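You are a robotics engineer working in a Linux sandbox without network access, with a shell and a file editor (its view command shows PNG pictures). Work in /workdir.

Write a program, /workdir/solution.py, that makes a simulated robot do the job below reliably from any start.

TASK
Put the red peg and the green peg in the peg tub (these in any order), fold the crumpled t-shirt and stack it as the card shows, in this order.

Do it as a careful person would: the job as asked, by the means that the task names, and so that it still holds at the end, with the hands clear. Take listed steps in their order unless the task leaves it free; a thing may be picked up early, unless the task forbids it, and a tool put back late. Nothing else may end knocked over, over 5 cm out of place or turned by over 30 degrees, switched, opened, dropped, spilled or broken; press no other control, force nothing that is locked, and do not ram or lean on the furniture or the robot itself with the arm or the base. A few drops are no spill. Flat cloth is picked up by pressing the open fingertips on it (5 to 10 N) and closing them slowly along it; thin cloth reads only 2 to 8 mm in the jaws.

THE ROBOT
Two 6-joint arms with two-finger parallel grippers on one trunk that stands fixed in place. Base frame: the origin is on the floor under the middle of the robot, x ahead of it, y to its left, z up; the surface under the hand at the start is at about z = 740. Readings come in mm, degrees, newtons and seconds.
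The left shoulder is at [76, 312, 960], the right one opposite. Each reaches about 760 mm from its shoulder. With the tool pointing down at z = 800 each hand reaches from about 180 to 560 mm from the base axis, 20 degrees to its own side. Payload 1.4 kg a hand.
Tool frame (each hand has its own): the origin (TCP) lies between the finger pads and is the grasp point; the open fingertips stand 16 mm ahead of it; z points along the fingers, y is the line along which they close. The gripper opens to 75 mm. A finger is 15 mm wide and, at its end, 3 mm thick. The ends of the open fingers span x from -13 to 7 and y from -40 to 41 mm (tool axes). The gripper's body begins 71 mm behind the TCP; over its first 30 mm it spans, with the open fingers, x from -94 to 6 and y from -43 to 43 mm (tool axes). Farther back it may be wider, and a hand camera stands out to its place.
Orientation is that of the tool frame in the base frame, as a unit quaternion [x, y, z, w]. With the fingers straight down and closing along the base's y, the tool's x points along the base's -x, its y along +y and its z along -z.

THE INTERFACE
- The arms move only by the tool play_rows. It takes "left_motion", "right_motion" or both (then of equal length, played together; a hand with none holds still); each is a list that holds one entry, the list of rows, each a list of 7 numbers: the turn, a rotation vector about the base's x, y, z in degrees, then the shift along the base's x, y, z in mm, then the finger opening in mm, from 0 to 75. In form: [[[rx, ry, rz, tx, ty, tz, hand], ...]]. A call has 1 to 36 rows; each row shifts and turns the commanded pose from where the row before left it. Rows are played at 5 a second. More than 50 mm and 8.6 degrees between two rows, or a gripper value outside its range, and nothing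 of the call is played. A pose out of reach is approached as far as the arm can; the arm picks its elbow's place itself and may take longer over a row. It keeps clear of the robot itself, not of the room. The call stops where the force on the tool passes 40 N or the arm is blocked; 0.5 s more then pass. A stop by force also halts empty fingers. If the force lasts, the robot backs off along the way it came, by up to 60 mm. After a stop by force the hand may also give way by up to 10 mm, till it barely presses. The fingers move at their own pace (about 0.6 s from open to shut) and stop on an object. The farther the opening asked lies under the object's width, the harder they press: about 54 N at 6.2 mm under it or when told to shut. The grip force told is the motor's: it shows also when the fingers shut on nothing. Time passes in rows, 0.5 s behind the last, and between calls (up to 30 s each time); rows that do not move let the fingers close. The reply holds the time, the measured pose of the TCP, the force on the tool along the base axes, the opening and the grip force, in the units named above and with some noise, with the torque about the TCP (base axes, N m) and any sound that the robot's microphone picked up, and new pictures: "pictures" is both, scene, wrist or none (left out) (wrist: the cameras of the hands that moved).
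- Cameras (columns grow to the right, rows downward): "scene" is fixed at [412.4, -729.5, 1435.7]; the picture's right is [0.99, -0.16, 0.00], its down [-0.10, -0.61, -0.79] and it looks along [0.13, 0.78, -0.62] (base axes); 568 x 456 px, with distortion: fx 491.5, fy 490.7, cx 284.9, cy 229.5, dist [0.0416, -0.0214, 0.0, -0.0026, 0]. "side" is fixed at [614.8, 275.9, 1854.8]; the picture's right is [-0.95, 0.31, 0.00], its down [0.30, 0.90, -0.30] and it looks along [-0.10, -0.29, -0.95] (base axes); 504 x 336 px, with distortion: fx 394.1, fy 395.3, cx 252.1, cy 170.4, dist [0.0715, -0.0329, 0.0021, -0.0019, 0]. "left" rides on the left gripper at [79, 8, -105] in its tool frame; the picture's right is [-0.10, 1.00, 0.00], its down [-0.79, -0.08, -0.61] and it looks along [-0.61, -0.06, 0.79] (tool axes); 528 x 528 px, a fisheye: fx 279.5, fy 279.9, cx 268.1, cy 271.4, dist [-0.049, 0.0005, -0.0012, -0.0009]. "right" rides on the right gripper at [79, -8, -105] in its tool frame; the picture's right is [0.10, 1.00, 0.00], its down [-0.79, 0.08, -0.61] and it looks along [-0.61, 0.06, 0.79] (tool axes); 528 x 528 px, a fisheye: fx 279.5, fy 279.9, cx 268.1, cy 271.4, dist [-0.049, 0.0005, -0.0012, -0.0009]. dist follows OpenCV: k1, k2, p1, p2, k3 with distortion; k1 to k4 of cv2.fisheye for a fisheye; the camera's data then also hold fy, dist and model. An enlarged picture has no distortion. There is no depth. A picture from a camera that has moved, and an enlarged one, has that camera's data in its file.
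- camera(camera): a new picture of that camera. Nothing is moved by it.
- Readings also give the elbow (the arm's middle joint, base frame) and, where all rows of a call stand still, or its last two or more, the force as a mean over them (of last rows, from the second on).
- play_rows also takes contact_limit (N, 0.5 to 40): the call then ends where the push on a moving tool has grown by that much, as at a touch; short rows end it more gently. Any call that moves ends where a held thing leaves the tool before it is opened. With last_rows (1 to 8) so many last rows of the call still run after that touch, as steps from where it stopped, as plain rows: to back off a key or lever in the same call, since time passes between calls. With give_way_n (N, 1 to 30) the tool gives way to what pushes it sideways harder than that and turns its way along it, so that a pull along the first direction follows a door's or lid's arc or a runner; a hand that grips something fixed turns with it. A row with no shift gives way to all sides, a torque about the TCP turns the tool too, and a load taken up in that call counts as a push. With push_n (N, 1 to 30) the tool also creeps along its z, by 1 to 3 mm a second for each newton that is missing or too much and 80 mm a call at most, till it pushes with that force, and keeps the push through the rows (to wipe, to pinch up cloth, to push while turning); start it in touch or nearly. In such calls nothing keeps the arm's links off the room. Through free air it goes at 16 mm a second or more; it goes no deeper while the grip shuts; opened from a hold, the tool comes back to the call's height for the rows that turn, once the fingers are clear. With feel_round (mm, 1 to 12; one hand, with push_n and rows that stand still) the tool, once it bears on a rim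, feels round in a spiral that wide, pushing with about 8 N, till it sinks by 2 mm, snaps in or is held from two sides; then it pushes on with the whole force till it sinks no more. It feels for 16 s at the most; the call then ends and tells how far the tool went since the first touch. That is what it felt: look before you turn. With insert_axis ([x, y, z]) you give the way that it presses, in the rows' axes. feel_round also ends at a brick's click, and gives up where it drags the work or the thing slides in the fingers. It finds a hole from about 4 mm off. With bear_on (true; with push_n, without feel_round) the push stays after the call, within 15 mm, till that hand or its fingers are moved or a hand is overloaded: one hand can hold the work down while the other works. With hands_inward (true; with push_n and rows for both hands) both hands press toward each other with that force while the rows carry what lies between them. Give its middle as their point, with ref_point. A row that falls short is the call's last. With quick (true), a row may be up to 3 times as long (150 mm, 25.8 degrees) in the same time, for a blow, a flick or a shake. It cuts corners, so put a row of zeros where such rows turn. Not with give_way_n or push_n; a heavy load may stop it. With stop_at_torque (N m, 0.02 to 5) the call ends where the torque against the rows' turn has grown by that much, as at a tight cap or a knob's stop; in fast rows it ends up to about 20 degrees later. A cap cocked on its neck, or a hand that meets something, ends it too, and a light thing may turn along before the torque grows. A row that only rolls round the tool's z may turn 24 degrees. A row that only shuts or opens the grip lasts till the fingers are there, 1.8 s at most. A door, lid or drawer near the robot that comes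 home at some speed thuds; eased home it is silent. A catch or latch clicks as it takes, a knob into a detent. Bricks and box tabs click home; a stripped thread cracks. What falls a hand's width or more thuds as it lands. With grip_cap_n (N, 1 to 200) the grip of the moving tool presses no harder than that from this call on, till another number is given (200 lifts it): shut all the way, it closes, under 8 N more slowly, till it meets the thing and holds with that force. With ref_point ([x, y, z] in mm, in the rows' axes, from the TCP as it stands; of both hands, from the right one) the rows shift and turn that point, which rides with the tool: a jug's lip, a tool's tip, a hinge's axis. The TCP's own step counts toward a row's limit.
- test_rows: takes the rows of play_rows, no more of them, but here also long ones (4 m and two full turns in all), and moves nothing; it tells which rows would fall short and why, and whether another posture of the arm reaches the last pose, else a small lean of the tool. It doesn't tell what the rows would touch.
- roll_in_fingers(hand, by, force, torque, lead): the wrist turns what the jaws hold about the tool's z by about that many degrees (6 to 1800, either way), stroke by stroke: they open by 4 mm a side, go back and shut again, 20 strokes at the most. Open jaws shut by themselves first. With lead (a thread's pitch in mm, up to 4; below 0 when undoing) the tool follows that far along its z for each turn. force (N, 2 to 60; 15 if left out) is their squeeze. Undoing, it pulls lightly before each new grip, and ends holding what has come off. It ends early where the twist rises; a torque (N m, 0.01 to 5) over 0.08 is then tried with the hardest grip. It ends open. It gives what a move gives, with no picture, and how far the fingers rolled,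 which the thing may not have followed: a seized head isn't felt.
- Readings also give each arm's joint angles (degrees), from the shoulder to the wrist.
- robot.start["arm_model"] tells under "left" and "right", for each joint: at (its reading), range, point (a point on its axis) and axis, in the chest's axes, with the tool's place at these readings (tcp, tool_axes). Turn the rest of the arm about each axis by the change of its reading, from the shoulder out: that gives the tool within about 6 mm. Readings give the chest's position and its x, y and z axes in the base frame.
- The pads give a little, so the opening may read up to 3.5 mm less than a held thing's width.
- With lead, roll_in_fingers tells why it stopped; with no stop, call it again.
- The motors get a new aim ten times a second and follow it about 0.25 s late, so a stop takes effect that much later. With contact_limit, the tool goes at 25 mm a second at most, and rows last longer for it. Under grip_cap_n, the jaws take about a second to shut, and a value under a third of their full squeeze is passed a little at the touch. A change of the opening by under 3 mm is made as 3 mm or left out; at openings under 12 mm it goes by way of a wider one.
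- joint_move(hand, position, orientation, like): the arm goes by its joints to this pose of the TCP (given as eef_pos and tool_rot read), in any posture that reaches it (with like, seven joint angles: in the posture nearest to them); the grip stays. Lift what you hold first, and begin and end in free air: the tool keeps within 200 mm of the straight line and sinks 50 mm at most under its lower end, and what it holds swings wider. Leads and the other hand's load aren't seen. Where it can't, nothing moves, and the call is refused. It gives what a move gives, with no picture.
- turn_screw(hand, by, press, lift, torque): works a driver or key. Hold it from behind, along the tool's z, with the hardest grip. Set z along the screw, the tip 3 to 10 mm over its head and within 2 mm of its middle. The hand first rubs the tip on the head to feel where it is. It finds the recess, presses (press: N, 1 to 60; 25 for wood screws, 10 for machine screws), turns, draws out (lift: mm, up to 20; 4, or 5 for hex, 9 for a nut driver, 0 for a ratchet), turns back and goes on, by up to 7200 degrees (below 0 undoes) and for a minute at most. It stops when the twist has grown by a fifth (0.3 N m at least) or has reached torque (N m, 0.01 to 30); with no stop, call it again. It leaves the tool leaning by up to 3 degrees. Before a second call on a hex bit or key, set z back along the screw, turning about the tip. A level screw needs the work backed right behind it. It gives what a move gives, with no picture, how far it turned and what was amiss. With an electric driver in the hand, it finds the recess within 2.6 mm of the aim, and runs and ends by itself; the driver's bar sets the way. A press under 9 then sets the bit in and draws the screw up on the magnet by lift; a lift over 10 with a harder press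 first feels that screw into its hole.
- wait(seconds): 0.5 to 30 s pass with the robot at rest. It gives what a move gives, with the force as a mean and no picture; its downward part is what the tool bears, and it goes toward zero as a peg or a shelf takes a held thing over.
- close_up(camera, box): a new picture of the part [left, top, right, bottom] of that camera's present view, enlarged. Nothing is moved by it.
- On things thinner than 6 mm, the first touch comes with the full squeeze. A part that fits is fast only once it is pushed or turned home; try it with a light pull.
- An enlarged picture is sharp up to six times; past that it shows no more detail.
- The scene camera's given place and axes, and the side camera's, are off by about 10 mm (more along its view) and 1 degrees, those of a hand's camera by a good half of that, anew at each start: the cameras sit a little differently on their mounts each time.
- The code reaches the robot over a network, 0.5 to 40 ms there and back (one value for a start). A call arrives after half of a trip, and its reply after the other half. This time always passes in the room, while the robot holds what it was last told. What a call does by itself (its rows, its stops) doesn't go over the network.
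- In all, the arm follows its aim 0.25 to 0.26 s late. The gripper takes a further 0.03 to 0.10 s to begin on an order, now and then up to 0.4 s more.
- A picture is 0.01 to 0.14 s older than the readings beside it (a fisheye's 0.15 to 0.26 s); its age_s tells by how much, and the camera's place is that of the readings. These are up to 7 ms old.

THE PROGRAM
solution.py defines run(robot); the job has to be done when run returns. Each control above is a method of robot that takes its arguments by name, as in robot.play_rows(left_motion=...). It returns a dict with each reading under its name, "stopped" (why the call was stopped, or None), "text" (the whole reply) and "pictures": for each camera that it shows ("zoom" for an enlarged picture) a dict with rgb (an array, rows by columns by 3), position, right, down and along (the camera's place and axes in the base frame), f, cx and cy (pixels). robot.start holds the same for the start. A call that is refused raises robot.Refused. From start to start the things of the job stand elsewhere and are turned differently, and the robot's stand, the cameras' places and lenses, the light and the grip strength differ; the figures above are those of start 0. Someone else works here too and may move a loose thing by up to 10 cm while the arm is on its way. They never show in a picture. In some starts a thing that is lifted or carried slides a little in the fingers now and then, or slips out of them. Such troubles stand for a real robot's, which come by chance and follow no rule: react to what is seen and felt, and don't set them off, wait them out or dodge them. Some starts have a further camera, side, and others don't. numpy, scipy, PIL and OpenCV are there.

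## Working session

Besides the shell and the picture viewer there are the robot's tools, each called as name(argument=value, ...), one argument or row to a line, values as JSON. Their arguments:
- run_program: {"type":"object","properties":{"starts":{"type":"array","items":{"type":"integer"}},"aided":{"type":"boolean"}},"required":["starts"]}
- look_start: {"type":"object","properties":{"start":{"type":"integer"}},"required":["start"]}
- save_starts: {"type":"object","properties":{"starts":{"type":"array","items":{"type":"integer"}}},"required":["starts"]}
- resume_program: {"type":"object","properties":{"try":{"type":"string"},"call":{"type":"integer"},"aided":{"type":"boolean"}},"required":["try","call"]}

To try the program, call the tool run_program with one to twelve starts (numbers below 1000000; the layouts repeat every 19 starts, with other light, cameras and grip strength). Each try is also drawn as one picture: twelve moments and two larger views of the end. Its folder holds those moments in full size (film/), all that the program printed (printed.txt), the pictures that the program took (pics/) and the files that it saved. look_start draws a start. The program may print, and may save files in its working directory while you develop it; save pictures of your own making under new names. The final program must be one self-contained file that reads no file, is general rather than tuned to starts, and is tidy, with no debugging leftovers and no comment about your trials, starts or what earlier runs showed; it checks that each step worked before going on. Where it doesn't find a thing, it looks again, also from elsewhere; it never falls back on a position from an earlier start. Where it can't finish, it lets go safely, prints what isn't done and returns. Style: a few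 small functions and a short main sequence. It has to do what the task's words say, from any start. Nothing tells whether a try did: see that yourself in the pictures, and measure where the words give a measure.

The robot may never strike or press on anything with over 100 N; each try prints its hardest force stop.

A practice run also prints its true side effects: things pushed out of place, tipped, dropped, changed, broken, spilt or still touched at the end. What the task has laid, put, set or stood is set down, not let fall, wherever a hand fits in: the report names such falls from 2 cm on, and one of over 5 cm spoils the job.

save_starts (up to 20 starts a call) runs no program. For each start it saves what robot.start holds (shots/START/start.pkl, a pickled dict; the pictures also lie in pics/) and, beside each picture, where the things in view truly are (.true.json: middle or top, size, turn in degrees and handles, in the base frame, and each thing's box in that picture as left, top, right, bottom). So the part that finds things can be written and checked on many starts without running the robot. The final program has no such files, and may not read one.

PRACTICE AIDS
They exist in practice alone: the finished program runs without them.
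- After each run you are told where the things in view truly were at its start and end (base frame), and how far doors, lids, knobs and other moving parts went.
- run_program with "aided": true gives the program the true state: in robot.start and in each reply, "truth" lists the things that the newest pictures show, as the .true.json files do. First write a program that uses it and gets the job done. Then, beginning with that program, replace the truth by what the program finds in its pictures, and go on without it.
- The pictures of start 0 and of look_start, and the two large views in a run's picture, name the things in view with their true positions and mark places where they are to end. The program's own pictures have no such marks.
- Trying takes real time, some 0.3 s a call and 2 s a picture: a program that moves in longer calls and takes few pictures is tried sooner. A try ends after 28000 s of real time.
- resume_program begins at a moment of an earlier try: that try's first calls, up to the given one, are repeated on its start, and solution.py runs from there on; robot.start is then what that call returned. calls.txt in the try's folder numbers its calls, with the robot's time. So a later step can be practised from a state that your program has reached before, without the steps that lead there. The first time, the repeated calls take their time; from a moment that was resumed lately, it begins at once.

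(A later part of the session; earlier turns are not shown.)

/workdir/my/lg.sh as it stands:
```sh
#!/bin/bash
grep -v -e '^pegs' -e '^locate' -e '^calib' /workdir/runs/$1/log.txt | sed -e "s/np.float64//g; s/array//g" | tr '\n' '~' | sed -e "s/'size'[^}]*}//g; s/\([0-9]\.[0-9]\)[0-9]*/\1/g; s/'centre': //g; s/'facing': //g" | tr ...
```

```bash
cd /workdir; cat my/fold.py my/m2.py my/dev.py
```

```text
# ---------------------------------------------------------------- folding

AT_HEM = {'left': (-115, 12, 0), 'right': (-68, -6, 0)}
HEM_UP = {'left': (-120, 18, 10), 'right': (-68, -6, 0)}
AT_FOLD = {'left': (48, 8, -6), 'right': (110, 24, 0)}
RAISED = {'left': (35, 0, -16), 'right': (105, 35, 0)}
TURNING = {'left': (-10, 10, -12), 'right': (92, 28, -6)}
ABREAST = {'left': (-50, 16, 0), 'right': (55, 33, -10)}
BACKWARD = {'left': (-58, 8, -24), 'right': (55, 2, 28)}
OVER_THE_FOLD = ((0, 0.96), (0.7, 0.55), (1, 0.12))


def flip(rig, edge, end, blocks):
    """Turns a flap over with the right hand, so that a place on its edge comes to lie at end."""
    if not take_edges(rig, {'right': (edge, unit(end - edge))}, blocks, 22, 30):
        return False
    spot, radius = rig.aim['right'], length(end - edge) / 2
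    rig.go({'right': [pose(spot[:2] + share * (end - spot[:2]), max(18, height * radius), spot[3], (1 - share) * spot[4])
                      for share, height in ((0.12, 0.42), (0.5, 0.85), (0.85, 0.55), (1, 0))]}, 150)
    rig.let_go(['right'], 30)
    return True


def fold_far_side(rig, shirt, flat, blocks):
    """Turns the far side in by its sleeve, and then its hem corner if that hasn't followed; gives the strip, or None."""
    near, reach = np.median(shirt.sides(flat, range(230, 400, 20))[:, 0]), shirt.sides(flat, [325])[0, 1]
    fold = np.clip(near + 2 * HALF_WIDTH, 80, 104)
    log('far', round(near), round(reach), round(fold))  # dev
    if flip(rig, flat.place((reach, 325)), flat.place((2 * fold + 10 - reach, 340)), blocks):
        shirt = see_shirt(rig, blocks, 'strip')
        u, v = flat.own(shirt.corner(flat.place((158, 0)), (1, -1) @ flat.axes))
        log('strip', shirt.sides(flat, range(20, 420, 40)).T.astype(int).tolist(), round(u), round(v))  # dev
        if u > fold + 14:
            flip(rig, flat.place((u, v + 15)), flat.place((2 * fold - 12 - u, 10)), blocks)
            shirt = see_shirt(rig, blocks, 'strip')
            log('strip', shirt.sides(flat, range(20, 420, 40)).T.astype(int).tolist())  # dev
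        return shirt


def take_corners(rig, shirt, back, turns, opening):
    """Takes the two corners of the folded shirt's end that points along a heading, the near one with the left hand."""
    def spot_for(hand, deeper):
        outward = way(back + 45 * SIDES[hand])
        return pose(shirt.places[(shirt.places @ outward).argmax()] - ((opening + deeper) / 2 - 8) * outward, 0, *turns[hand], grip=min(OPEN, opening + deeper))

    rig.dash({'left': moved(spot_for('left', 0), -10, 100, 130), 'right': moved(spot_for('right', 0), 40, 0, 150)})
    return take(rig, BASE, spot_for, 80)


def fold_in_half(rig, strip, flat, blocks):
    """Lifts the hem, draws the strip along by it till its collar is in reach of both hands, looks where that is and lays the hem on the shoulders."""
    if not take_corners(rig, strip, flat.facing + 180, AT_HEM, 36):
        return False
    held = {hand: flat.own(rig.tip(hand)[:2]) for hand in BASE}
    outline = flat.own(hull(strip.places))
    drawn = (flat.hem[1] - min(70, free_y(blocks, 490) + 105)) / flat.axes[1, 1]
    laid = rig.go({hand: [pose(flat.place(uv - (0, back)), height, *HEM_UP[hand]) for back, height in ((15, 50), (drawn, 170))] for hand, uv in held.items()}, 140)
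    if laid:
        view = rig.look('right')
        snap(rig, 'drawn', view, blocks)  # dev
        snap(rig, 'drawn', rig.look('left'), blocks)  # dev
        beyond = WORK.points()[..., 1] < rig.tip('right')[1] - 210
        misfit, now = Shirt(view, blocks).fit(outline, flat.x - np.r_[(drawn + 65) * flat.axes[1], 0], beyond)
        shift = strip.sides(flat, range(300, 400, 20)).mean() - np.mean([u for u, _ in held.values()])
        crease = (outline[:, 1].max() - 22) / 2
        log('half', held, round(drawn), flat.x, now.x, '%.3f' % misfit, round(shift), round(crease))  # dev
        laid = rig.go({hand: [pose(now.place((u + shift, crease + along * (crease - v))), height * crease, *HEM_UP[hand]) for along, height in OVER_THE_FOLD]
                       for hand, (u, v) in held.items()}, 140)
    rig.let_go(BASE, 34, None if laid else 60, 55)
    rig.dash({'left': PARK['left']})
    return laid


def swing(rig, steps, speed):
    """Takes both hands, as far apart as they are, through steps (middle, height, heading from the right hand to the left, the tools' turns)."""
    gap = length(rig.tip('left') - rig.tip('right'))
    return rig.go({hand: [pose(np.maximum(middle + side * gap / 2 * way(across), (185, -np.inf)), height, *turns[hand]) for middle, height, across, turns in steps]
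                   for hand, side in SIDES.items()}, speed)


def stack(rig, pile, blocks):
    """Hangs the folded shirt by the corners of its fold, turns it and lays it on the pile, face up and collar first."""
    shirt = see_shirt(rig, blocks, 'packet')
    log('packet', cv2.minAreaRect(np.float32(shirt.places)))  # dev
    if not take_corners(rig, shirt, 90, AT_FOLD, 52):
        return False
    start, across = (rig.aim['left'][:2] + rig.aim['right'][:2]) / 2, pile.facing + 90
    over = lambda ahead: pile.centre + ahead * pile.axes[0]
    log('stack', start, pile.centre, pile.facing)  # dev
    steps = [(start - (0, 10), 80, 180, AT_FOLD), (start - (0, 20), 260, 180, RAISED), ((start + over(140)) / 2, 290, 135, TURNING), (over(140), 285, across, ABREAST)]
    lay = [(over(20), 185, across, ABREAST), (over(-80), 90, across, BACKWARD), (over(-102), 60, across, BACKWARD)]
    laid = swing(rig, steps + lay, [180] * 4 + [130] * 3)
    rig.let_go(BASE, 34, None if laid else 80)
    return laid

LIMIT = [12]


def main(robot):
    rig = Rig(robot)
    rig.draw_in()
    views = rig.survey()
    pile = find_pile(views)
    tub, left = stow_pegs(rig, views, [pile])
    blocks = [pile, tub]
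    done = 0
    while found := lay_face_down(rig, blocks):
        if strip := fold_far_side(rig, *found, blocks):
            done = 1 + (fold_in_half(rig, strip, found[1], blocks) and 1 + stack(rig, pile, blocks))
            break
    rig.dash(PARK)
    snap(rig, 'end', rig.overview('left'), blocks)
    rig.dash(PARK)
    rig.dash({'right': pose((pile.centre[0] + 20, min(pile.centre[1] - 230, 0)), 300, 95, 0, 0, OPEN)})
    snap(rig, 'end', rig.look('right'), blocks)
    rig.dash(PARK)
    log(rig.last.get('truth'))
    print(left, done)


def run(robot):
    try:
        main(robot)
    except Exception:
        import traceback
        log(traceback.format_exc())
        print('CRASH')


# ---------------------------------------------------------------- dev helpers
import os, pickle, time
np.set_printoptions(suppress=True, linewidth=200, precision=1)
T0 = time.time()
START = int(os.getcwd().split('start')[-1].split('_')[0]) if 'start' in os.getcwd() else -1
CALLS = [0]


def log(*a):
    with open('log.txt', 'a') as f:
        print(*a, file=f)


def report(rig, rows, first):
    r = rig.last
    odd = [l for l in r['text'].split('\n') if not l.startswith(('time_s', 'left_', 'right_', 'chest', 'left joints allow', 'right joints allow'))]
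    log('  [%.1f|%.0f]' % (r['time_s'], time.time() - T0), *['%s %s e%s F%s w%.1f f%.0f' % (h[0], np.round(rig.tip(h)).astype(int), np.round(-rig.step(h, *rig.read(h))[[3, 4, 5, 0, 1, 2]] * -1).astype(int) if first + 36 >= len(rows[h]) else '-', np.round(r[h + '_force']).astype(int), rig.width(h), r[h + '_finger_force']) for h in rows], *odd)


def thing(r, name):
    return [t for t in r.get('truth', []) if t['name'] == name and 'centre' in t]


SEQ = [0]


def keep(tag, rig, **data):
    """Saves a state with the truth."""
    SEQ[0] += 1
    t = thing(rig.last, 'yellow t-shirt')
    if t:
        t = t[0]
        log('##', SEQ[0], tag, 't=%.1f' % rig.last['time_s'], 'open', t['lies_open'], 'top', t['top_z'], np.array(t['own_corners'] + [t['neck']]).astype(int).tolist())
    else:
        log('##', SEQ[0], tag, 't=%.1f' % rig.last['time_s'])
    state = {k: v for k, v in vars(rig).items() if k not in ('robot', 'last', 'table', 'hidden')}
    data = {k: (vars(v) if isinstance(v, View) else v) for k, v in data.items()}
    pickle.dump(dict(tag=tag, truth=t, time=rig.last['time_s'], state=state, **data), open('k%02d_%s.pkl' % (SEQ[0], tag), 'wb'))
    if not os.path.exists('rig.pkl'):
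        pickle.dump((rig.table, rig.hidden), open('rig.pkl', 'wb'))


def restore(robot, path):
    rig = Rig(robot)
    d = pickle.load(open(path, 'rb'))
    vars(rig).update(d['state'])
    rig.table, rig.hidden = pickle.load(open(os.path.dirname(path) + '/rig.pkl', 'rb'))
    return rig, d


def snap(rig, tag, view, blocks, **data):
    rig.last['truth'] = rig.robot.camera(camera='scene').get('truth', []) if AIDED[0] else []
    keep(tag, rig, view=view, blocks=[vars(b) for b in blocks], **data)


AIDED = [True]
```

```bash
cd /workdir; cat my/spread.py my/shirt.py
```

```text
# ---------------------------------------------------------------- spreading the shirt
import os  # dev
START = int(os.getcwd().split('start')[-1].split('_')[0]) if 'start' in os.getcwd() else -1  # dev
DRAG, SLACK = (0, 25)[START % 2], (0, 12)[START // 2 % 2]  # dev

TWIST = {'left': (-50, 33), 'right': (-100, 100)}
SIDES = {'left': 1, 'right': -1}
TRAILS = {'left': ((-420, 540), (-690, 545), (-400, 275), (-115, 22)), 'right': ((-330, 540), (-100, 545), (-135, 460), (-380, 240), (-625, 22))}
HALF_WIDTH = 92.0
LAY = ((335, 385), (320 + DRAG, 335 + DRAG / 3), (235 + DRAG, 248), (125 + DRAG, 138), (0, 14))


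def see_shirt(rig, blocks, tag=''):
    view = rig.overview('right')
    snap(rig, tag, view, blocks)  # dev
    return Shirt(view, blocks)


def moved(waypoint, x=0.0, y=0.0, z=0.0, grip=None):
    return np.r_[waypoint[:3] + (x, y, z), waypoint[3:6], waypoint[6] if grip is None else grip]


def grasp_pose(hand, edge, inward, bite, opening, blocks):
    """The waypoint from which the fingers gather a bite of cloth from its edge, or None if it is out of reach."""
    xy = edge + (bite - opening / 2) * inward
    turned = stance(hand, at(xy, -4), heading(inward) + 90, 0.4, blocks, leans=(0,))[1]
    return turned and pose(xy, 0, *turned, grip=opening)


def free_y(blocks, x):
    """How far to the left the table is free, up to an x."""
    return min(block.corners()[:, 1].min() for block in blocks if block.corners()[:, 0].min() < x)


def holds(rig, hand):
    return 0.7 < rig.width(hand) < 20


def pinch(rig, spots):
    """Presses the open fingertips on the cloth at these waypoints and closes them along it."""
    log('pinch', spots)  # dev
    if rig.go({hand: [moved(spot, z=36), moved(spot, z=2)] for hand, spot in spots.items()}, [220, 60]):
        low = {hand: moved(spot, z=max(rig.tip(hand)[2] - spot[2], 0) - 11) for hand, spot in spots.items()}
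        steps = ((2, None), (0.8, None), (-1.6, 0), (-0.4, 0), (0.8, 0))
        if not rig.go({hand: [moved(spot, z=by, grip=grip) for by, grip in steps] for hand, spot in low.items()}, [70, 6.5, 6.5, 6.5, 6.5]):
            rig.grip(spots, 0)


def take(rig, hands, spot_for, hover=130):
    """Pinches the cloth with each hand, biting deeper where one came up empty; spot_for gives the waypoints."""
    spots = {hand: spot_for(hand, 0) for hand in hands}
    if any(spot is None for spot in spots.values()) or not rig.dash({hand: moved(spot, z=hover) for hand, spot in spots.items()}):
        return False
    for deeper in (12, 24, None):
        pinch(rig, spots)
        empty = [hand for hand in hands if not holds(rig, hand)]
        if not empty:
            return True
        spots = {hand: deeper and spot_for(hand, deeper) for hand in empty}
        if any(spot is None for spot in spots.values()):
            break
        rig.let_go(empty, 40, rise=36)
    rig.let_go(hands, 40, rise=hover - 20)
    return False


def take_edges(rig, edges, blocks, bite, opening):
    """Pinches the cloth at edges (a place on the outline and the way into the cloth), if the hands get there."""
    def spot_for(hand, deeper):
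        return grasp_pose(hand, *edges[hand], bite + deeper, min(OPEN, opening + deeper), blocks)

    spots = {hand: spot_for(hand, 0) for hand in edges}
    return (all(spot is not None for spot in spots.values()) and rig.can({hand: [moved(spot, z=130), moved(spot, z=2)] for hand, spot in spots.items()})
            and take(rig, edges, spot_for))


def carry(rig, steps, gap, left_y, speed=220):
    """Takes both hands, abreast and a gap apart, through steps (x, height); the tools turn with the line between them."""
    turned = wrap(90 - heading(rig.aim['left'] - rig.aim['right']))
    places = {hand: [((x, y), height) for x, height in steps] for hand, y in zip(BASE, (left_y, left_y - gap))}
    return rig.go({hand: [pose(xy, height, bearing(hand, xy) + np.clip(rig.aim[hand][3] + turned - bearing(hand, xy), *TWIST[hand])) for xy, height in places[hand]]
                   for hand in BASE}, speed)


def stretch(rig, height, left_y):
    """Lifts the shirt by both hands to a height and draws them apart till it is taut; gives the gap between them, or None."""
    gap = length(rig.aim['left'][:2] - rig.aim['right'][:2]) - 20
    rig.go({hand: moved(rig.aim[hand], z=70) for hand in BASE})
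    while carry(rig, [(420, height)], gap, left_y):
        lag = gap - (rig.tip('left') - rig.tip('right'))[1]
        log('stretch', round(gap), round(lag), np.round(rig.last['left_force']), np.round(rig.last['right_force']))  # dev
        if lag > 9 or gap > 480:
            return gap - 2.5 * max(lag - 6, 0)
        gap += 25


def spread_out(rig, ends, blocks):
    """Hangs the shirt from two places and lays it down toward the robot; tells whether the hands got hold of it."""
    if not take_edges(rig, ends, blocks, 36, 46):
        return False
    gap = stretch(rig, 440, -160)
    laid = gap and carry(rig, ((595, 440), (570, 360), (410, 180), (258, 20)), gap, -160)
    rig.let_go(BASE, 44, None if laid else 60)
    return True


def string_out(rig, shirt, tips, side, blocks):
    """Hangs the shirt from the first of the tips in reach and trails it over the table, so that this tip ends up at one side and the corner farthest from it at the other."""
    if any(take_edges(rig, {'right': shirt.edge(tip)}, blocks, 42, 60) for tip in tips[:4]):
        path = [pose((340, y), height, bearing('right', (340, y))) for y, height in TRAILS[side]]
        laid = rig.go({'right': [moved(rig.aim['right'], z=140), *path]})
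        rig.let_go(['right'], 50, None if laid else 60)


def turn_over(rig, shirt, flat, hem, near_x, blocks):
    """Hangs the shirt from its hem and its far shoulder, so that the side beyond them falls in, and lays it down the other way up with that fold at near_x; tells whether the hands got hold of it."""
    shoulder = flat.place((HALF_WIDTH, shirt.sides(flat, [HALF_WIDTH], 0)[0, 1]))
    if not take_edges(rig, {'left': hem, 'right': (shoulder, -flat.axes[1])}, blocks, 26, 36):
        return False
    left_y = min(-110, free_y(blocks, 480) - 60)
    gap = stretch(rig, 400, left_y)
    log('turn', hem, shoulder, gap and round(gap), SLACK, DRAG, near_x)  # dev
    laid = gap and carry(rig, [(near_x + ahead, height) for ahead, height in LAY], gap - SLACK, left_y, 200)
    rig.let_go(BASE, 32, None if laid else 60)
    return True


def near_side_folded(shirt, flat):
    """Whether the shirt lies face down with its near side turned in along a straight line at the right place."""
    near = shirt.sides(flat, range(40, 400, 40))[:, 0]
    log('near', shirt.sides(flat, range(20, 420, 40)).T.astype(int).tolist(), shirt.sides(flat, range(-90, 150, 20), 0).T.astype(int).tolist())  # dev
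    return not shirt.shows_print and np.all(abs(near + HALF_WIDTH) < 32)


def lay_face_down(rig, blocks):
    """Spreads the shirt by its ends and turns it over till it lies face down with its near side in; gives it and where it lies, or None."""
    trailing = None
    for count in range(LIMIT[0]):
        LIMIT[0] -= 1  # dev
        shirt = see_shirt(rig, blocks, 'look')
        shape, misfit, flat = shirt.recognise()
        ends = {hand: shirt.edge(shirt.tips(way(90 * side))[0]) for hand, side in SIDES.items()}
        if shape == 'flat' and near_side_folded(shirt, flat):
            return shirt, flat
        if shape == 'flat':
            hem = flat.place((HALF_WIDTH - 6, shirt.sides(flat, [HALF_WIDTH - 6], 0)[0, 0]))
            done = turn_over(rig, shirt, flat, (hem, flat.axes[1]), 265 if shirt.shows_print else 245, blocks)
        elif shape == 'diagonal':
            done = turn_over(rig, shirt, flat, ends['left'], 238, blocks)
        else:
            done = trailing and length(ends['left'][0] - ends['right'][0]) > 420 and spread_out(rig, ends, blocks)
        if done:
            trailing = None
            continue
        tips, side = shirt.tips(way(90 * SIDES[trailing] if trailing else -50 - 7 * (count % 3))), 'right'
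        if shape in ('yokeless', 'mirrored'):
            hem = 1 if shape == 'yokeless' else -1
            tips, side = [shirt.corner(flat.place((158 * hem, 0)), (hem, -1) @ flat.axes), *tips], 'left'
        elif not trailing and shirt.area < 60000:
            tips, side = shirt.tips(way(-90)), 'left'
        string_out(rig, shirt, tips, side, blocks)
        trailing = other(side)


# ---------------------------------------------------------------- seeing the shirt

WORK = Grid((100, -800), (800, 400), 2.0)
HALF = np.array([(158, 0), (164, 256), (205, 250), (235, 340), (139, 397), (53, 438), (0, 420)])
WHOLE = np.r_[HALF, HALF[-2::-1] * (-1, 1)]
YOKELESS_HALF = np.array([(152, 0), (160, 210), (245, 265), (240, 295), (150, 300), (0, 312)])
SHAPES = {'flat': (WHOLE, -90), 'diagonal': (WHOLE, -38), 'mirrored': (WHOLE, 38), 'yokeless': (np.r_[YOKELESS_HALF, YOKELESS_HALF[::-1] * (-1, 1)], 180)}
FAR_SLEEVE = ((150, 235), (300, 235), (300, 460), (125, 460))
CLEAR_OF_HOLD = WORK.points()[..., 0] > 325


class Flat:
    """Where the shirt lies if it is flat. Its own axes: u from its middle to the left of the way it faces, v from its hem."""

    def __init__(self, x):
        self.x, self.facing = x, wrap(x[2])
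        self.axes = np.array([way(x[2] + 90), way(x[2])])
        self.hem = x[:2] - 215 * self.axes[1]

    def place(self, uv):
        return self.hem + np.asarray(uv) @ self.axes

    def own(self, xy):
        return (xy - self.hem) @ self.axes.T


class Shirt:
    """The loose shirt as a view shows it."""

    def __init__(self, view, blocks):
        rgb, seen = view.above(WORK, 3)
        masks = colours(rgb)
        for block in blocks:
            seen &= ~ndimage.binary_dilation(block.cover(view, WORK), iterations=6)
        parts, count = ndimage.label(ndimage.binary_opening(ndimage.binary_closing(masks['cloth'] & seen, iterations=2)))
        self.mask = ndimage.binary_fill_holes(parts == np.argmax([0, *ndimage.sum(masks['yellow'], parts, range(1, count + 1))])) & (count > 0)
        self.evidence = np.where(self.mask, 1, np.where(seen & ~masks['dark'], -1, -0.3))
        self.places = WORK.xy(np.argwhere(self.mask))
        self.area = len(self.places) * WORK.cell ** 2
        self.shows_print = (self.mask & masks['teal']).sum() * WORK.cell ** 2 > 100

    def around(self, place):
        return self.places[length(self.places - place) < 40]

    def edge(self, place):
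        """A place on the outline, and the way from there into the cloth."""
        return place, unit(self.around(place).mean(0) - place)

    def bluntness(self, place):
        """The share of a place's surroundings that is cloth."""
        return len(self.around(place)) * WORK.cell ** 2 / (np.pi * 40 ** 2)

    def tips(self, toward):
        """The corners of the outline, those farthest in a direction and the sharp ones first."""
        return sorted(hull(self.places), key=lambda place: 200 * self.bluntness(place) - place @ toward)

    def fit(self, outline, guess, region):
        """The share of the cloth in a region that doesn't match an outline, and where near a guess that matches best."""
        evidence = self.evidence * region
        flat = Flat(climb(lambda x: evidence[WORK.fill(Flat(x).place(outline))].sum(), guess, (15, 15, 8)))
        return (WORK.fill(flat.place(outline)) != self.mask)[region].sum() / max(1, (self.mask & region).sum()), flat

    def recognise(self):
        """The name of the shape that it lies in (None if it is none of the known ones), how ill it fits, and where."""
        found = [(0.115, None, None)]
        for shape, (outline, facing) in SHAPES.items():
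            misfit, flat = self.fit(outline, np.r_[320, self.places[:, 1].mean(), facing], CLEAR_OF_HOLD)
            if shape == 'flat':
                misfit, flat = self.fit(outline, flat.x, CLEAR_OF_HOLD & ~WORK.fill(flat.place(FAR_SLEEVE)))
            if self.area > 83000 and flat.x[0] > 240 and abs(wrap(flat.facing - facing)) < 22:
                found.append((misfit, shape, flat))
        misfit, shape, flat = min(found, key=lambda fit: fit[0])
        log('fit', shape, flat and flat.x, '%.3f' % misfit, self.shows_print, self.area)  # dev
        return shape, misfit, flat

    def corner(self, place, outward):
        """The outline's corner near a place that sticks out farthest in a direction."""
        gaps = length(self.places - place)
        near = self.places[gaps < gaps.min() + 70]
        return near[(near @ outward).argmax()]

    def sides(self, flat, vs, axis=1):
        """The lowest and the highest u of the outline at each of these v, or with axis 0 the other way round."""
        own = flat.own(self.places)
        return np.array([np.percentile(band, (0, 100)) if len(band := own[abs(own[:, axis] - v) < 4, 1 - axis]) else (0, 0) for v in vs])
```

```bash
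cd /workdir; cat my/rig.py; cat my/kin.py
```

```text
# ---------------------------------------------------------------- the two arms

def pose(xy, height, yaw, tilt=0.0, lean=0.0, grip=0.0):
    """A waypoint: the place of the fingertips, the turn of the tool and the opening."""
    return np.array([xy[0], xy[1], TABLE + height, yaw, tilt, lean, grip], float)


def other(hand):
    return 'left' if hand == 'right' else 'right'


def motion(rows, first=0):
    """As many rows as one call takes."""
    return {hand + '_motion': [np.array(r[first:first + 36]).tolist()] for hand, r in rows.items()}


class Rig:
    """Moves the fingertips along waypoints and takes pictures whose pose is known."""

    def __init__(self, robot):
        self.robot, self.last = robot, robot.start
        self.errors = {hand: np.zeros(12) for hand in BASE}
        self.sent, self.aim, self.hidden, self.table = {}, {}, {}, None
        for hand in BASE:
            self.settle(hand, OPEN)

    def settle(self, hand, grip):
        """Takes the place where the hand is as its aim."""
        self.sent[hand] = self.read(hand)
        pos, rot = bent(hand, *self.sent[hand], self.errors[hand])
        yaw, tilt, lean = Rot.from_matrix(rot @ tool(0)).as_euler('ZYX', degrees=True)
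        self.aim[hand] = np.r_[pos + rot @ TIP, bearing(hand, pos) + wrap(yaw - bearing(hand, pos)), -tilt, lean, grip]

    def read(self, hand):
        return np.array(self.last[hand + '_eef_pos']), Rot.from_quat(self.last[hand + '_tool_rot']).as_matrix()

    def tip(self, hand):
        pos, rot = bent(hand, *self.read(hand), self.errors[hand])
        return pos + rot @ TIP

    def width(self, hand):
        return self.last[hand + '_grip_width']

    def order(self, hand, waypoint):
        """The pose that the motors must read to bring the fingertips to a waypoint."""
        tip, rot = bent(hand, waypoint[:3], tool(*waypoint[3:6]), -self.errors[hand])
        rot = within_reach(hand, tip, rot)
        return tip - rot @ TIP, rot

    def step(self, hand, pos, rot):
        return np.r_[Rot.from_matrix(rot @ self.sent[hand][1].T).as_rotvec(degrees=True), pos - self.sent[hand][0]]

    def rows(self, goals, speed, quick):
        """Rows that take the hands from their aims to the goals together."""
        limits = np.array([min(speed / 5, 120 if quick else 44), 25 if quick else 8.3])
        gaps = [goals[hand] - self.aim[hand] for hand in goals]
        count = int(np.ceil(max(1, *(length(gap[:3]) / limits[0] for gap in gaps), *(length(gap[3:6]) / limits[1] for gap in gaps))))
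        rows = {hand: [] for hand in goals}
        for share in np.arange(1, count + 1) / count:
            waypoints = {hand: self.aim[hand] + share * gap for hand, gap in zip(goals, gaps)}
            orders = {hand: self.order(hand, waypoint) for hand, waypoint in waypoints.items()}
            parts = int(np.ceil(max(1, *(length(self.step(hand, *order)[:3]) / limits[1] for hand, order in orders.items()))))
            for left in range(parts, 0, -1):
                for hand, order in orders.items():
                    step = np.round(self.step(hand, *order) / left, 1)
                    self.sent[hand] = self.sent[hand][0] + step[3:], turn(step[:3]) @ self.sent[hand][1]
                    rows[hand].append([*step, waypoints[hand][6]])
        self.aim.update({hand: goal.copy() for hand, goal in goals.items()})
        return rows

    def play(self, rows, **options):
        """Plays rows in as many calls as they need; tells whether all were played."""
        for first in range(0, len(next(iter(rows.values()))), 36):
            self.last = self.robot.play_rows(**motion(rows, first), **options)
            report(self, rows, first)  # dev
            short = bool(self.last['stopped']) or 'out of reach' in self.last['text']
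            if short:
                for hand in rows:
                    self.settle(hand, rows[hand][first:first + 36][-1][6])
                return False
        return True

    def plan(self, paths, speed, quick):
        """Rows that take each hand through its waypoints, leg by leg together."""
        paths = {hand: np.atleast_2d(path) for hand, path in paths.items()}
        legs = [self.rows({hand: path[min(i, len(path) - 1)] for hand, path in paths.items()}, pace, quick)
                for i, pace in enumerate(np.broadcast_to(speed, max(map(len, paths.values()))))]
        return {hand: [row for leg in legs for row in leg[hand]] for hand in paths}

    def go(self, paths, speed=240.0, **options):
        return self.play(self.plan(paths, speed, options.get('quick')), **options)

    def can(self, paths):
        """Whether the arms would get through their waypoints, clear of each other."""
        kept = dict(self.sent), dict(self.aim)
        rows = self.plan(paths, 600, True)
        self.sent, self.aim = kept
        text = self.robot.test_rows(**motion(rows))['text']
        log('can', text[:170])  # dev
        return 'fall short' not in text

    def grip(self, hands, opening):
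        """Opens or shuts the fingers where they are."""
        for _ in range(2):
            if self.go({hand: np.r_[self.aim[hand][:6], opening] for hand in hands}):
                return

    def let_go(self, hands, opening, height=None, rise=110):
        """Opens the fingers, after sinking straight down to a height if one is given, and lifts the hands clear."""
        if height is not None:
            self.go({hand: np.r_[self.aim[hand][:2], TABLE + height, self.aim[hand][3:]] for hand in hands}, 160)
        self.go({hand: [np.r_[self.aim[hand][:6] + (0, 0, up, 0, 0, 0), opening] for up in (1.2, 2.4, 3.6, rise)] for hand in hands}, [6.5, 6.5, 6.5, 220])

    def shot(self, hand):
        return hand, self.read(hand), self.robot.camera(camera=hand)['pictures'][hand]

    def look(self, hand):
        self.last = self.robot.wait(seconds=0.5)
        return locate(self.shot(hand), self.hidden[hand], self.errors[hand], self.table)

    def dash(self, paths):
        """A quick move of empty hands through free air."""
        return self.go(paths, 450, quick=True)

    def draw_in(self):
        """Draws both hands in toward their shoulders before they swing to the front, clear of anything beside the table."""
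        self.go({hand: [pose(BASE[hand][:2] + 190 * way(angle), 260, angle, 30, grip=OPEN) for angle in (bearing(hand, self.aim[hand]), 0)] for hand in BASE})

    def tour(self):
        """Shots of the table from many poses of both hands."""
        shots = []
        for poses in SURVEY:
            self.go({hand: np.r_[p, OPEN] for hand, p in zip(BASE, poses)})
            shots += [self.shot(hand) for hand in BASE]
        return shots

    def survey(self):
        """Views of the whole table; the first time it learns the errors of both arms from them."""
        shots = self.tour()
        if self.table is not None:
            return [locate(shot, self.hidden[shot[0]], self.errors[shot[0]], self.table) for shot in shots]
        masks = {hand: finger_mask([View(shot[2]) for shot in shots if shot[0] == hand]) for hand in BASE}
        self.hidden = {hand: ndimage.binary_dilation(mask, iterations=3) for hand, mask in masks.items()}
        self.errors, views = calibrate(shots, self.hidden, {hand: finger_tips(mask) for hand, mask in masks.items()})
        self.table = chart(views)
        return views

    def overview(self, hand):
        """A view from high above, with the other hand out of the way."""
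        self.dash({other(hand): PARK[other(hand)], hand: OVERVIEW[hand]})
        return self.look(hand)


SURVEY = [((300, 260, 980, -10, 0, 0), (330, -150, 980, 20, 0, 0)),
          ((430, 230, 920, 10, 0, 0), (430, -330, 920, -20, 0, 0)),
          ((480, 130, 940, -30, 12, 0), (440, -420, 950, -70, 0, 0)),
          ((350, 130, 930, -80, 0, 0), (480, -200, 930, 50, 8, 0)),
          ((335, 110, 1110, -140, -17, 18), (400, -400, 960, 60, 0, 0)),
          ((260, 300, 980, -30, 0, 0), (300, -215, 1090, 140, -20, -13))]
OVERVIEW = {'left': np.r_[SURVEY[-2][0], OPEN], 'right': np.r_[SURVEY[-1][1], OPEN]}
PARK = {'left': pose((235, 295), 220, -10, grip=OPEN), 'right': pose((280, -450), 220, -10, grip=OPEN)}
import itertools

import cv2
import numpy as np
from scipy import ndimage, optimize, stats
from scipy.spatial.transform import Rotation as Rot

TABLE = 740.0
BASE = {'left': np.array([60.0, 300.0, 960.0]), 'right': np.array([60.0, -300.0, 960.0])}
UP = np.array([0.0, 0.0, 1.0])
OPEN = 75.0
EASY_STRETCH = 502.0
TIP = np.array([0.0, 0.0, 16.0])
HAND_CORNERS = np.array([[79, 0, -121], [-94, 43, -100], [-94, -43, -100], [6, 43, -100], [6, -43, -100]])
HAND_SKIN = np.array([[x, side * y, z] for xs, y, z in (((-13, 7), 26, 0), ((-41, 7), 33, -30), ((-69, 7), 40, -60), ((-94, 6), 43, -87), ((97,), 25, -115))
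                      for x in xs for side in (-1, 1)])


# ---------------------------------------------------------------- geometry of the arms

def unit(v):
    return v / np.maximum(np.linalg.norm(v, axis=-1, keepdims=True), 1e-9)


def length(v):
    return np.linalg.norm(v, axis=-1)


def heading(v):
    return np.degrees(np.arctan2(v[1], v[0]))


def way(angle):
    return np.array([np.cos(np.radians(angle)), np.sin(np.radians(angle))])


def wrap(angle):
    return (angle + 180) % 360 - 180


def at(xy, height):
    return np.array([xy[0], xy[1], TABLE + height])


def turn(vector):
    """The matrix of a rotation vector in degrees."""
    return cv2.Rodrigues(np.radians(vector))[0]


def tool(yaw, tilt=0.0, lean=0.0):
    """Tool axes: fingers down, tipped by tilt toward the heading yaw, closing across that heading."""
    return turn(yaw * UP) @ turn([0, -tilt, 0]) @ turn([lean, 0, 0]) @ np.diag([-1.0, 1.0, -1.0])


def bearing(hand, pos):
    return heading(np.asarray(pos)[:2] - BASE[hand][:2])


def posture(hand, tip, rot):
    """The arm's angles for a pose of the fingertips (swing, shoulder, bend, pitch, lean, roll) and its stretch."""
    x, z = rot[:, 0], rot[:, 2]
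    wrist = tip - 182.3 * z - 44.0 * x - BASE[hand]
    swing = np.arctan2(wrist[1], wrist[0])
    out, side = np.array([np.cos(swing), np.sin(swing), 0]), np.array([-np.sin(swing), np.cos(swing), 0])
    pitch = np.arctan2(z @ out, -z[2])
    ahead = np.cos(pitch) * out + np.sin(pitch) * UP
    far, high = wrist @ out - 20 - 74 * np.sin(pitch), wrist[2] + 74 * np.cos(pitch)
    span = np.hypot(far, high)
    bend = np.arccos(max(-1, min(1, (span ** 2 - 264 ** 2 - 252.2 ** 2) / (2 * 264 * 252.2))))
    shoulder = np.arctan2(far, high) - np.arctan2(252.2 * np.sin(bend), 264 + 252.2 * np.cos(bend))
    return *np.degrees([swing, shoulder, bend, pitch, np.arcsin(z @ side), np.arctan2(-rot[:, 1] @ ahead, -x @ ahead)]), span


def slack(hand, tip, rot, stretch=514):
    """How far a pose of the fingertips lies inside the arm's limits (degrees; 2 mm count as one)."""
    swing, shoulder, bend, pitch, lean, roll, span = posture(hand, tip, rot)
    parts = tip + HAND_CORNERS @ rot.T
    return min(110 - abs(swing), shoulder + 60, 115 - shoulder, 143 - bend, 87 - abs(166.2 - pitch - shoulder - bend),
               75 - abs(lean), 116 - abs(roll), (stretch - span) / 2, np.max([parts[:, 0] - 176, abs(parts[:, 1]) - 450, parts[:, 2] - 925], 0).min() / 2)


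def within_reach(hand, tip, rot):
    """The tool axes, rolled back and pitched no more than the arm needs to bring the fingertips to tip."""
    axis = np.r_[way(bearing(hand, tip) - 90), 0]

    def pitched(pitch):
        axes = turn(pitch * axis) @ rot
        roll = posture(hand, tip, axes)[5]
        return axes @ turn((roll - np.clip(roll, -112, 112)) * UP)

    room = lambda pitch: min(2, slack(hand, tip, pitched(pitch), EASY_STRETCH))
    if room(0) >= 2:
        return pitched(0)
    best = max(sorted(range(-60, 131, 10), key=abs), key=room)
    for step in np.sign(best) * np.array([5, 2.5, 1.2, 0.6]):
        best -= step * (room(best - step) >= 2)
    return pitched(best)


def bent(hand, pos, rot, errors):
    """The true pose of the tool, from the pose read and its errors (turn and shift, in the arm's own plane)."""
    plane = turn(bearing(hand, pos) * UP)
    return pos + plane @ errors[3:6], turn(plane @ errors[:3]) @ rot


def crowding(tip, rot, blocks):
    """How deep the hand would stand in the things on the table."""
    parts = tip + HAND_SKIN @ rot.T
    return sum(np.minimum(8 - block.distance(parts[:, :2]), TABLE + block.size[2] + 8 - parts[:, 2]).max().clip(0) for block in blocks)


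def stance(hand, tip, along, strict, blocks=(), steepest=40, leans=(0, -8, 8, -16, 16), tilt=0):
    """The cost and the turn (yaw, tilt, lean) of the easiest way to bring the fingertips to tip, closing across the heading along."""
    ahead, best = bearing(hand, tip), (np.inf, None)
    turns = itertools.product(ahead + np.arange(-110, 111, 10), range(-20, steepest + 1, 5), leans)
    for cost, *turned in sorted((strict * wrap(2 * (y - along)) ** 2 / 240 + abs(y - ahead) / 20 + abs(t - tilt) / 2 + abs(l), y, t, l) for y, t, l in turns):
        if cost < min(best[0], 110) and slack(hand, tip - 8 * UP, tool(*turned)) >= 3:
            best = min(best, (cost + 2 * crowding(tip, tool(*turned), blocks), turned))
    return best
```

```bash
cd /workdir; for s in 0 7 8 11; do echo "=== $s"; my/lg.sh 036_start$s 260 | grep -E '^near|^far|^strip|^half|^packet|^stack|^turn|^##|^fit' | tail -22; done
```

```text
=== 0
## 4 look t=145.5 open 0.3 top 785.0 [[367, -434, 745], [290, -273, 742], [317, -207, 746], [369, -635, 752], [358, -401, 753]]
fit None None 0.1 True 50244.0
## 5 look t=168.6 open 0.6 top 772.0 [[529, -568, 752], [531, -301, 750], [241, -158, 753], [258, -609, 759], [293, -365, 743]]
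fit yokeless [ 332.4 -414.1  176.7] 0.0 True 104924.0
## 6 look t=192.6 open 0.3 top 779.0 [[344, -96, 751], [318, -316, 742], [272, -581, 756], [348, -444, 769], [394, -531, 742]]
fit None None 0.1 True 58420.0
## 7 look t=214.1 open 0.5 top 770.0 [[259, -157, 756], [418, -346, 742], [302, -664, 751], [514, -346, 745], [401, -576, 742]]
fit diagonal [ 261.  -414.8  -47.2] 0.0 True 85596.0
turn (([ 260., -154.]), ([ 0.3, -1. ])) [ 465.6 -500.5] 386 0 0 238
## 8 look t=234.3 open 0.7 top 766.0 [[248, -102, 755], [464, -144, 742], [533, -485, 747], [368, -413, 755], [281, -525, 742]]
fit flat [ 307.7 -328.4  -99.1] 0.0 False 113808.0
near [[-120, -114, -103, -99, -90, -86, -82, -75, -71, -64], [149, 156, 162, 165, 165, 164, 214, 243, 246, 179]] [[-4, -5, -4, -3, -2, -1, 0, 0, -1, 0, 5, 3], [218, 356, 420, 414, 411, 413, 420, 433, 426, 417, 412, 404]]
far -74 253 104
## 9 strip t=249.7 open 0.5 top 774.0 [[249, -102, 756], [475, -165, 742], [255, -441, 758], [361, -408, 753], [285, -526, 742]]
strip [[-120, -114, -103, -99, -91, -86, -82, -75, -69, -60], [147, 147, 125, 111, 104, 106, 106, 101, 103, 105]] 150 25
## 10 strip t=261.0 open 0.5 top 771.0 [[258, -100, 753], [398, -137, 752], [255, -441, 758], [361, -408, 753], [285, -526, 742]]
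strip [[-116, -109, -102, -99, -90, -86, -82, -75, -69, -60], [95, 101, 103, 102, 104, 104, 104, 102, 103, 105]]
## 11 drawn t=272.1 open 0.4 top 925.0 [[279, 86, 898], [436, 44, 918], [280, -174, 758], [387, -143, 753], [310, -261, 742]]
## 12 drawn t=273.4 open 0.4 top 925.0 [[279, 86, 898], [436, 44, 918], [280, -174, 758], [387, -143, 753], [310, -261, 742]]
half {'left': ([-104.4,   -0.1]), 'right': ([82.8, 14.7])} 188 [ 307.7 -328.4  -99.1] [ 392.7  -54.2 -140.8] 0.4 28 205
## 13 end t=285.2 open 0.2 top 786.0 [[233, -128, 771], [318, -270, 745], [285, -170, 755], [397, -159, 752], [300, -259, 742]]
## 14 end t=289.9 open 0.2 top 786.0 [[233, -128, 771], [318, -270, 745], [285, -170, 755], [397, -159, 752], [300, -259, 742]]
=== 7
fit flat [ 325.  -337.1  -99. ] 0.0 False 112952.0
near [[-129, -121, -112, -100, -90, -79, -71, -64, -58, -50], [158, 159, 161, 163, 164, 164, 209, 233, 249, 202]] [[-3, -1, 0, 0, 0, 0, 0, -1, -2, -1, 1, 1], [189, 277, 403, 417, 409, 418, 433, 437, 426, 416, 412, 408]]
turn (([ 443.9, -136.3]), ([-0.2, -1. ])) [ 384.4 -550.4] 399 12 25 245
## 8 look t=221.3 open 0.6 top 766.0 [[463, -83, 745], [311, -95, 752], [389, -448, 752], [543, -418, 743], [295, -504, 742]]
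fit flat [ 300.2 -295.6  -92.4] 0.0 True 107084.0
near [[-82, -80, -77, -75, -73, -72, -70, -68, -65, -65], [159, 161, 162, 160, 160, 160, 211, 237, 239, 178]] [[0, 10, 11, 8, 7, 4, 3, 3, 0, 0, -3, -4], [0, 432, 433, 427, 424, 425, 430, 441, 426, 421, 415, 404]]
turn (([395.2, -83.9]), ([-0., -1.])) [ 383.4 -506.1] 412 12 25 265
## 9 look t=241.0 open 0.6 top 765.0 [[322, -103, 746], [458, -90, 742], [562, -417, 748], [424, -430, 756], [327, -508, 742]]
fit flat [ 317.2 -306.1  -88.2] 0.0 False 106864.0
near [[-79, -78, -75, -74, -72, -71, -60, -69, -71, -70], [161, 157, 160, 161, 162, 160, 201, 228, 241, 185]] [[0, 4, 0, 0, -1, 0, -2, -1, -1, -2, 0, -1], [0, 424, 421, 416, 416, 423, 438, 446, 433, 425, 416, 403]]
far -70 241 104
## 10 strip t=257.9 open 0.5 top 769.0 [[322, -103, 747], [433, -89, 758], [310, -425, 762], [419, -423, 754], [333, -507, 742]]
strip [[-79, -78, -75, -74, -72, -71, -60, -69, -69, -66], [131, 125, 118, 115, 111, 108, 105, 104, 105, 103]] 126 -5
## 11 strip t=268.1 open 0.4 top 769.0 [[324, -102, 746], [386, -94, 761], [311, -424, 762], [419, -423, 754], [333, -507, 742]]
strip [[-75, -74, -73, -72, -72, -71, -60, -67, -69, -66], [99, 103, 106, 107, 108, 108, 107, 106, 105, 103]]
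## 12 drawn t=283.1 open 0.4 top 928.0 [[307, 71, 900], [387, 68, 917], [305, -191, 761], [415, -188, 753], [332, -275, 742]]
## 13 drawn t=284.3 open 0.4 top 928.0 [[307, 71, 900], [387, 68, 917], [305, -191, 761], [415, -188, 753], [332, -275, 742]]
half {'left': ([-60.6,  24. ]), 'right': ([78. ,  0.3])} 161 [ 317.2 -306.1  -88.2] [310.5 -12.3 -89.4] 1.3 10 211
## 14 packet t=294.5 open 0.2 top 793.0 [[334, -195, 792], [393, -224, 784], [306, -195, 750], [416, -190, 751], [333, -276, 742]]
packet ((337.0, -181.9), (217.9, 223.9), 0.0)
## 15 end t=309.7 open 0.2 top 794.0 [[328, -198, 793], [390, -222, 784], [302, -191, 749], [414, -189, 751], [330, -274, 742]]
## 16 end t=314.0 open 0.2 top 794.0 [[328, -198, 793], [390, -222, 784], [302, -191, 749], [414, -189, 751], [330, -274, 742]]
=== 8
## 8 look t=232.1 open 0.6 top 777.0 [[359, -324, 741], [262, -159, 765], [513, -250, 749], [263, -641, 751], [476, -502, 742]]
fit diagonal [ 288.1 -390.1  -32.4] 0.0 False 104120.0
turn (([ 238., -148.]), ([ 0.2, -1. ])) [ 506.2 -419.7] 397 0 0 238
## 9 look t=253.3 open 0.7 top 772.0 [[476, -118, 742], [214, -113, 745], [368, -385, 753], [567, -459, 744], [314, -525, 742]]
fit flat [ 322.5 -328.2  -91.6] 0.0 True 117108.0
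near [[-131, -106, -105, -104, -101, -96, -95, -92, -91, -88], [154, 159, 162, 163, 164, 163, 202, 229, 248, 183]] [[3, 6, 5, 5, 4, 4, 3, 1, 0, 0, 0, 0], [395, 420, 420, 417, 419, 426, 435, 433, 425, 418, 409, 399]]
turn (([ 414.3, -115.9]), ([-0., -1.])) [ 409.1 -532.1] 405 0 0 265
## 10 look t=273.4 open 0.6 top 775.0 [[321, -108, 746], [471, -80, 742], [557, -401, 750], [398, -451, 750], [321, -497, 742]]
fit flat [ 321.1 -302.   -90.4] 0.0 False 106492.0
near [[-84, -80, -79, -79, -79, -77, -74, -74, -72, -69], [159, 157, 160, 160, 158, 156, 209, 235, 233, 174]] [[0, 15, 13, 13, 11, 8, 6, 4, 2, 2, 0, -2], [0, 417, 423, 425, 419, 420, 432, 440, 428, 422, 414, 404]]
far -74 248 104
## 11 strip t=288.7 open 0.5 top 784.0 [[321, -108, 747], [425, -80, 765], [313, -407, 760], [404, -448, 746], [329, -498, 742]]
strip [[-84, -80, -79, -79, -79, -77, -74, -74, -72, -67], [117, 113, 112, 110, 106, 101, 101, 103, 103, 104]] 119 -8
## 12 strip t=299.1 open 0.4 top 785.0 [[325, -107, 746], [394, -91, 753], [315, -400, 760], [404, -448, 746], [329, -498, 742]]
strip [[-80, -78, -77, -77, -79, -77, -74, -74, -72, -67], [95, 109, 116, 114, 110, 107, 105, 105, 105, 104]]
## 13 drawn t=309.4 open 0.4 top 916.0 [[319, 53, 893], [408, 68, 905], [319, -177, 760], [408, -226, 746], [335, -278, 742]]
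## 14 drawn t=310.6 open 0.4 top 916.0 [[319, 53, 893], [408, 68, 905], [319, -177, 760], [408, -226, 746], [335, -278, 742]]
half {'left': ([-68.3,  26.6]), 'right': ([85.9,  8.4])} 157 [ 321.1 -302.   -90.4] [304.  -17.9 -84.9] 1.5 8 207
## 15 packet t=321.4 open 0.2 top 793.0 [[346, -226, 763], [400, -192, 784], [326, -183, 753], [418, -225, 745], [349, -283, 742]]
packet ((345.0, -182.0), (240.0, 218.0), 90.0)
## 16 end t=336.0 open 0.2 top 792.0 [[348, -220, 755], [399, -194, 782], [330, -177, 753], [422, -222, 745], [351, -279, 742]]
## 17 end t=340.5 open 0.2 top 792.0 [[348, -220, 755], [399, -194, 782], [330, -177, 753], [422, -222, 745], [351, -279, 742]]
=== 11
fit None None 0.1 False 31744.0
## 2 look t=98.3 open 0.3 top 802.0 [[326, -184, 742], [337, -295, 741], [312, -468, 741], [339, -348, 794], [282, -419, 750]]
fit None None 0.1 False 47748.0
## 3 look t=120.2 open 0.4 top 786.0 [[356, -187, 742], [360, -330, 741], [272, -596, 741], [296, -283, 748], [292, -538, 756]]
fit None None 0.1 False 59464.0
## 4 look t=141.5 open 0.5 top 771.0 [[253, -158, 752], [477, -340, 750], [328, -646, 746], [417, -364, 741], [286, -582, 742]]
fit None None 0.1 False 75868.0
## 5 look t=162.1 open 0.4 top 776.0 [[369, -123, 742], [376, -359, 741], [339, -641, 745], [288, -191, 741], [292, -442, 742]]
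fit None None 0.1 False 68552.0
## 6 look t=182.3 open 0.6 top 770.0 [[256, -152, 758], [446, -363, 755], [252, -668, 756], [531, -294, 742], [433, -535, 742]]
fit diagonal [ 292.9 -390.5  -39.4] 0.0 False 92268.0
turn (([ 250., -148.]), ([ 0.6, -0.8])) [ 508. -448.] 401 12 25 238
## 7 look t=203.2 open 0.7 top 769.0 [[231, -101, 758], [471, -132, 742], [540, -479, 744], [340, -419, 752], [290, -526, 742]]
fit flat [ 312.8 -337.   -92.5] 0.0 False 112108.0
near [[-115, -97, -95, -96, -94, -94, -91, -91, -91, -89], [157, 158, 160, 162, 162, 161, 199, 229, 244, 184]] [[-20, 10, 9, 8, 8, 7, 4, 3, 4, 3, 2, 2], [391, 407, 402, 399, 402, 409, 424, 428, 419, 416, 411, 402]]
far -91 244 93
## 8 strip t=218.4 open 0.5 top 771.0 [[233, -101, 759], [413, -146, 755], [263, -479, 762], [340, -418, 745], [294, -526, 742]]
strip [[-115, -99, -97, -96, -94, -94, -93, -91, -89, -85], [121, 118, 108, 102, 95, 95, 93, 95, 94, 96]] 121 23
## 9 strip t=233.2 open 0.5 top 776.0 [[221, -101, 760], [366, -132, 758], [265, -472, 762], [341, -418, 745], [295, -526, 742]]
strip [[-111, -103, -101, -100, -96, -94, -93, -91, -89, -85], [79, 92, 96, 98, 99, 99, 97, 97, 94, 96]]
## 10 end t=249.0 open 0.5 top 776.0 [[221, -101, 760], [366, -132, 758], [265, -472, 762], [341, -418, 745], [295, -526, 742]]
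## 11 end t=253.4 open 0.5 top 776.0 [[221, -101, 760], [366, -132, 758], [265, -472, 762], [341, -418, 745], [295, -526, 742]]
```

```bash
cd /workdir; cat my/show.py; ls runs/036_start7; H=8 G="(150,-600),(650,150)" python3 my/show.py 1.2 4 'runs/036_start7/k09* runs/036_start7/k1[0-6]*' 
```

```text
import sys,glob,pickle
exec(''.join(open(f'/workdir/my/{n}.py').read() for n in ('kin','see')))
sys.path.insert(0,'/workdir/my'); import cam
def view_of(d):
    v=View.__new__(View); vars(v).update(d); return v
def draw(f,G,key='view',mask=True):
    d=pickle.load(open(f,'rb')); v=view_of(d[key]); im=v.above(G,float(__import__('os').environ.get('H',3)))[0]
    im=np.ascontiguousarray(im[::-1,::-1]); px=lambda q:tuple(np.int32(np.array(G.shape)-1-G.cells(q))[::-1].tolist())
    if d.get('truth'):
        t=d['truth']
        for n,q in zip(('H1','H2','S1','S2','N'),t['own_corners']+[t['neck']]):
            cv2.circle(im,px(q),2,(255,0,255),-1); cv2.putText(im,n,px(q),0,.4,(0,0,255),1)
    for line in d.get('lines',[]):
        cv2.polylines(im,[np.array([px(q) for q in line])],False,(0,255,255),1)
    for q in d.get('marks',[]): cv2.drawMarker(im,px(q),(255,255,255),0,8)
    return im
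if __name__=='__main__':
    cell=float(sys.argv[1]); cols=int(sys.argv[2]); import os; G=Grid(*eval(os.environ.get("G","(140,-700),(700,160)")),cell)
    fs=[f for p in sys.argv[3:] for f in sorted(glob.glob(p))]
    fs=[f for f in fs if 'view' in pickle.load(open(f,'rb'))]
    cam.sheet([draw(f,G) for f in fs],cols,'/workdir/my/a.png',[f.split('start')[1].split('/')[0]+' '+f.split('/')[-1][1:-4] for f in fs])
calls.txt
film
film.png
k01_look.pkl
k02_look.pkl
k03_look.pkl
k04_look.pkl
k05_look.pkl
k06_look.pkl
k07_look.pkl
k08_look.pkl
k09_look.pkl
k10_strip.pkl
k11_strip.pkl
k12_drawn.pkl
k13_drawn.pkl
k14_packet.pkl
k15_end.pkl
k16_end.pkl
log.txt
pics
printed.txt
rig.pkl
solution.pyTraceback (most recent call last):
  File "/workdir/my/show.py", line 21, in <module>
    cam.sheet([draw(f,G) for f in fs],cols,'/workdir/my/a.png',[f.split('start')[1].split('/')[0]+' '+f.split('/')[-1][1:-4] for f in fs])
    ~~~~~~~~~^^^^^^^^^^^^^^^^^^^^^^^^^^^^^^^^^^^^^^^^^^^^^^^^^^^^^^^^^^^^^^^^^^^^^^^^^^^^^^^^^^^^^^^^^^^^^^^^^^^^^^^^^^^^^^^^^^^^^^^^^^^^^
  File "/workdir/my/cam.py", line 26, in sheet
    h=max(i.shape[0] for i in ims); w=max(i.shape[1] for i in ims)
ValueError: max() iterable argument is empty
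```

```bash
cd /workdir; H=8 G="(150,-600),(650,150)" python3 my/show.py 1.5 4 'runs/036_start7/k09*' 'runs/036_start7/k1[0-6]*' 
```

```text
(no output)
```

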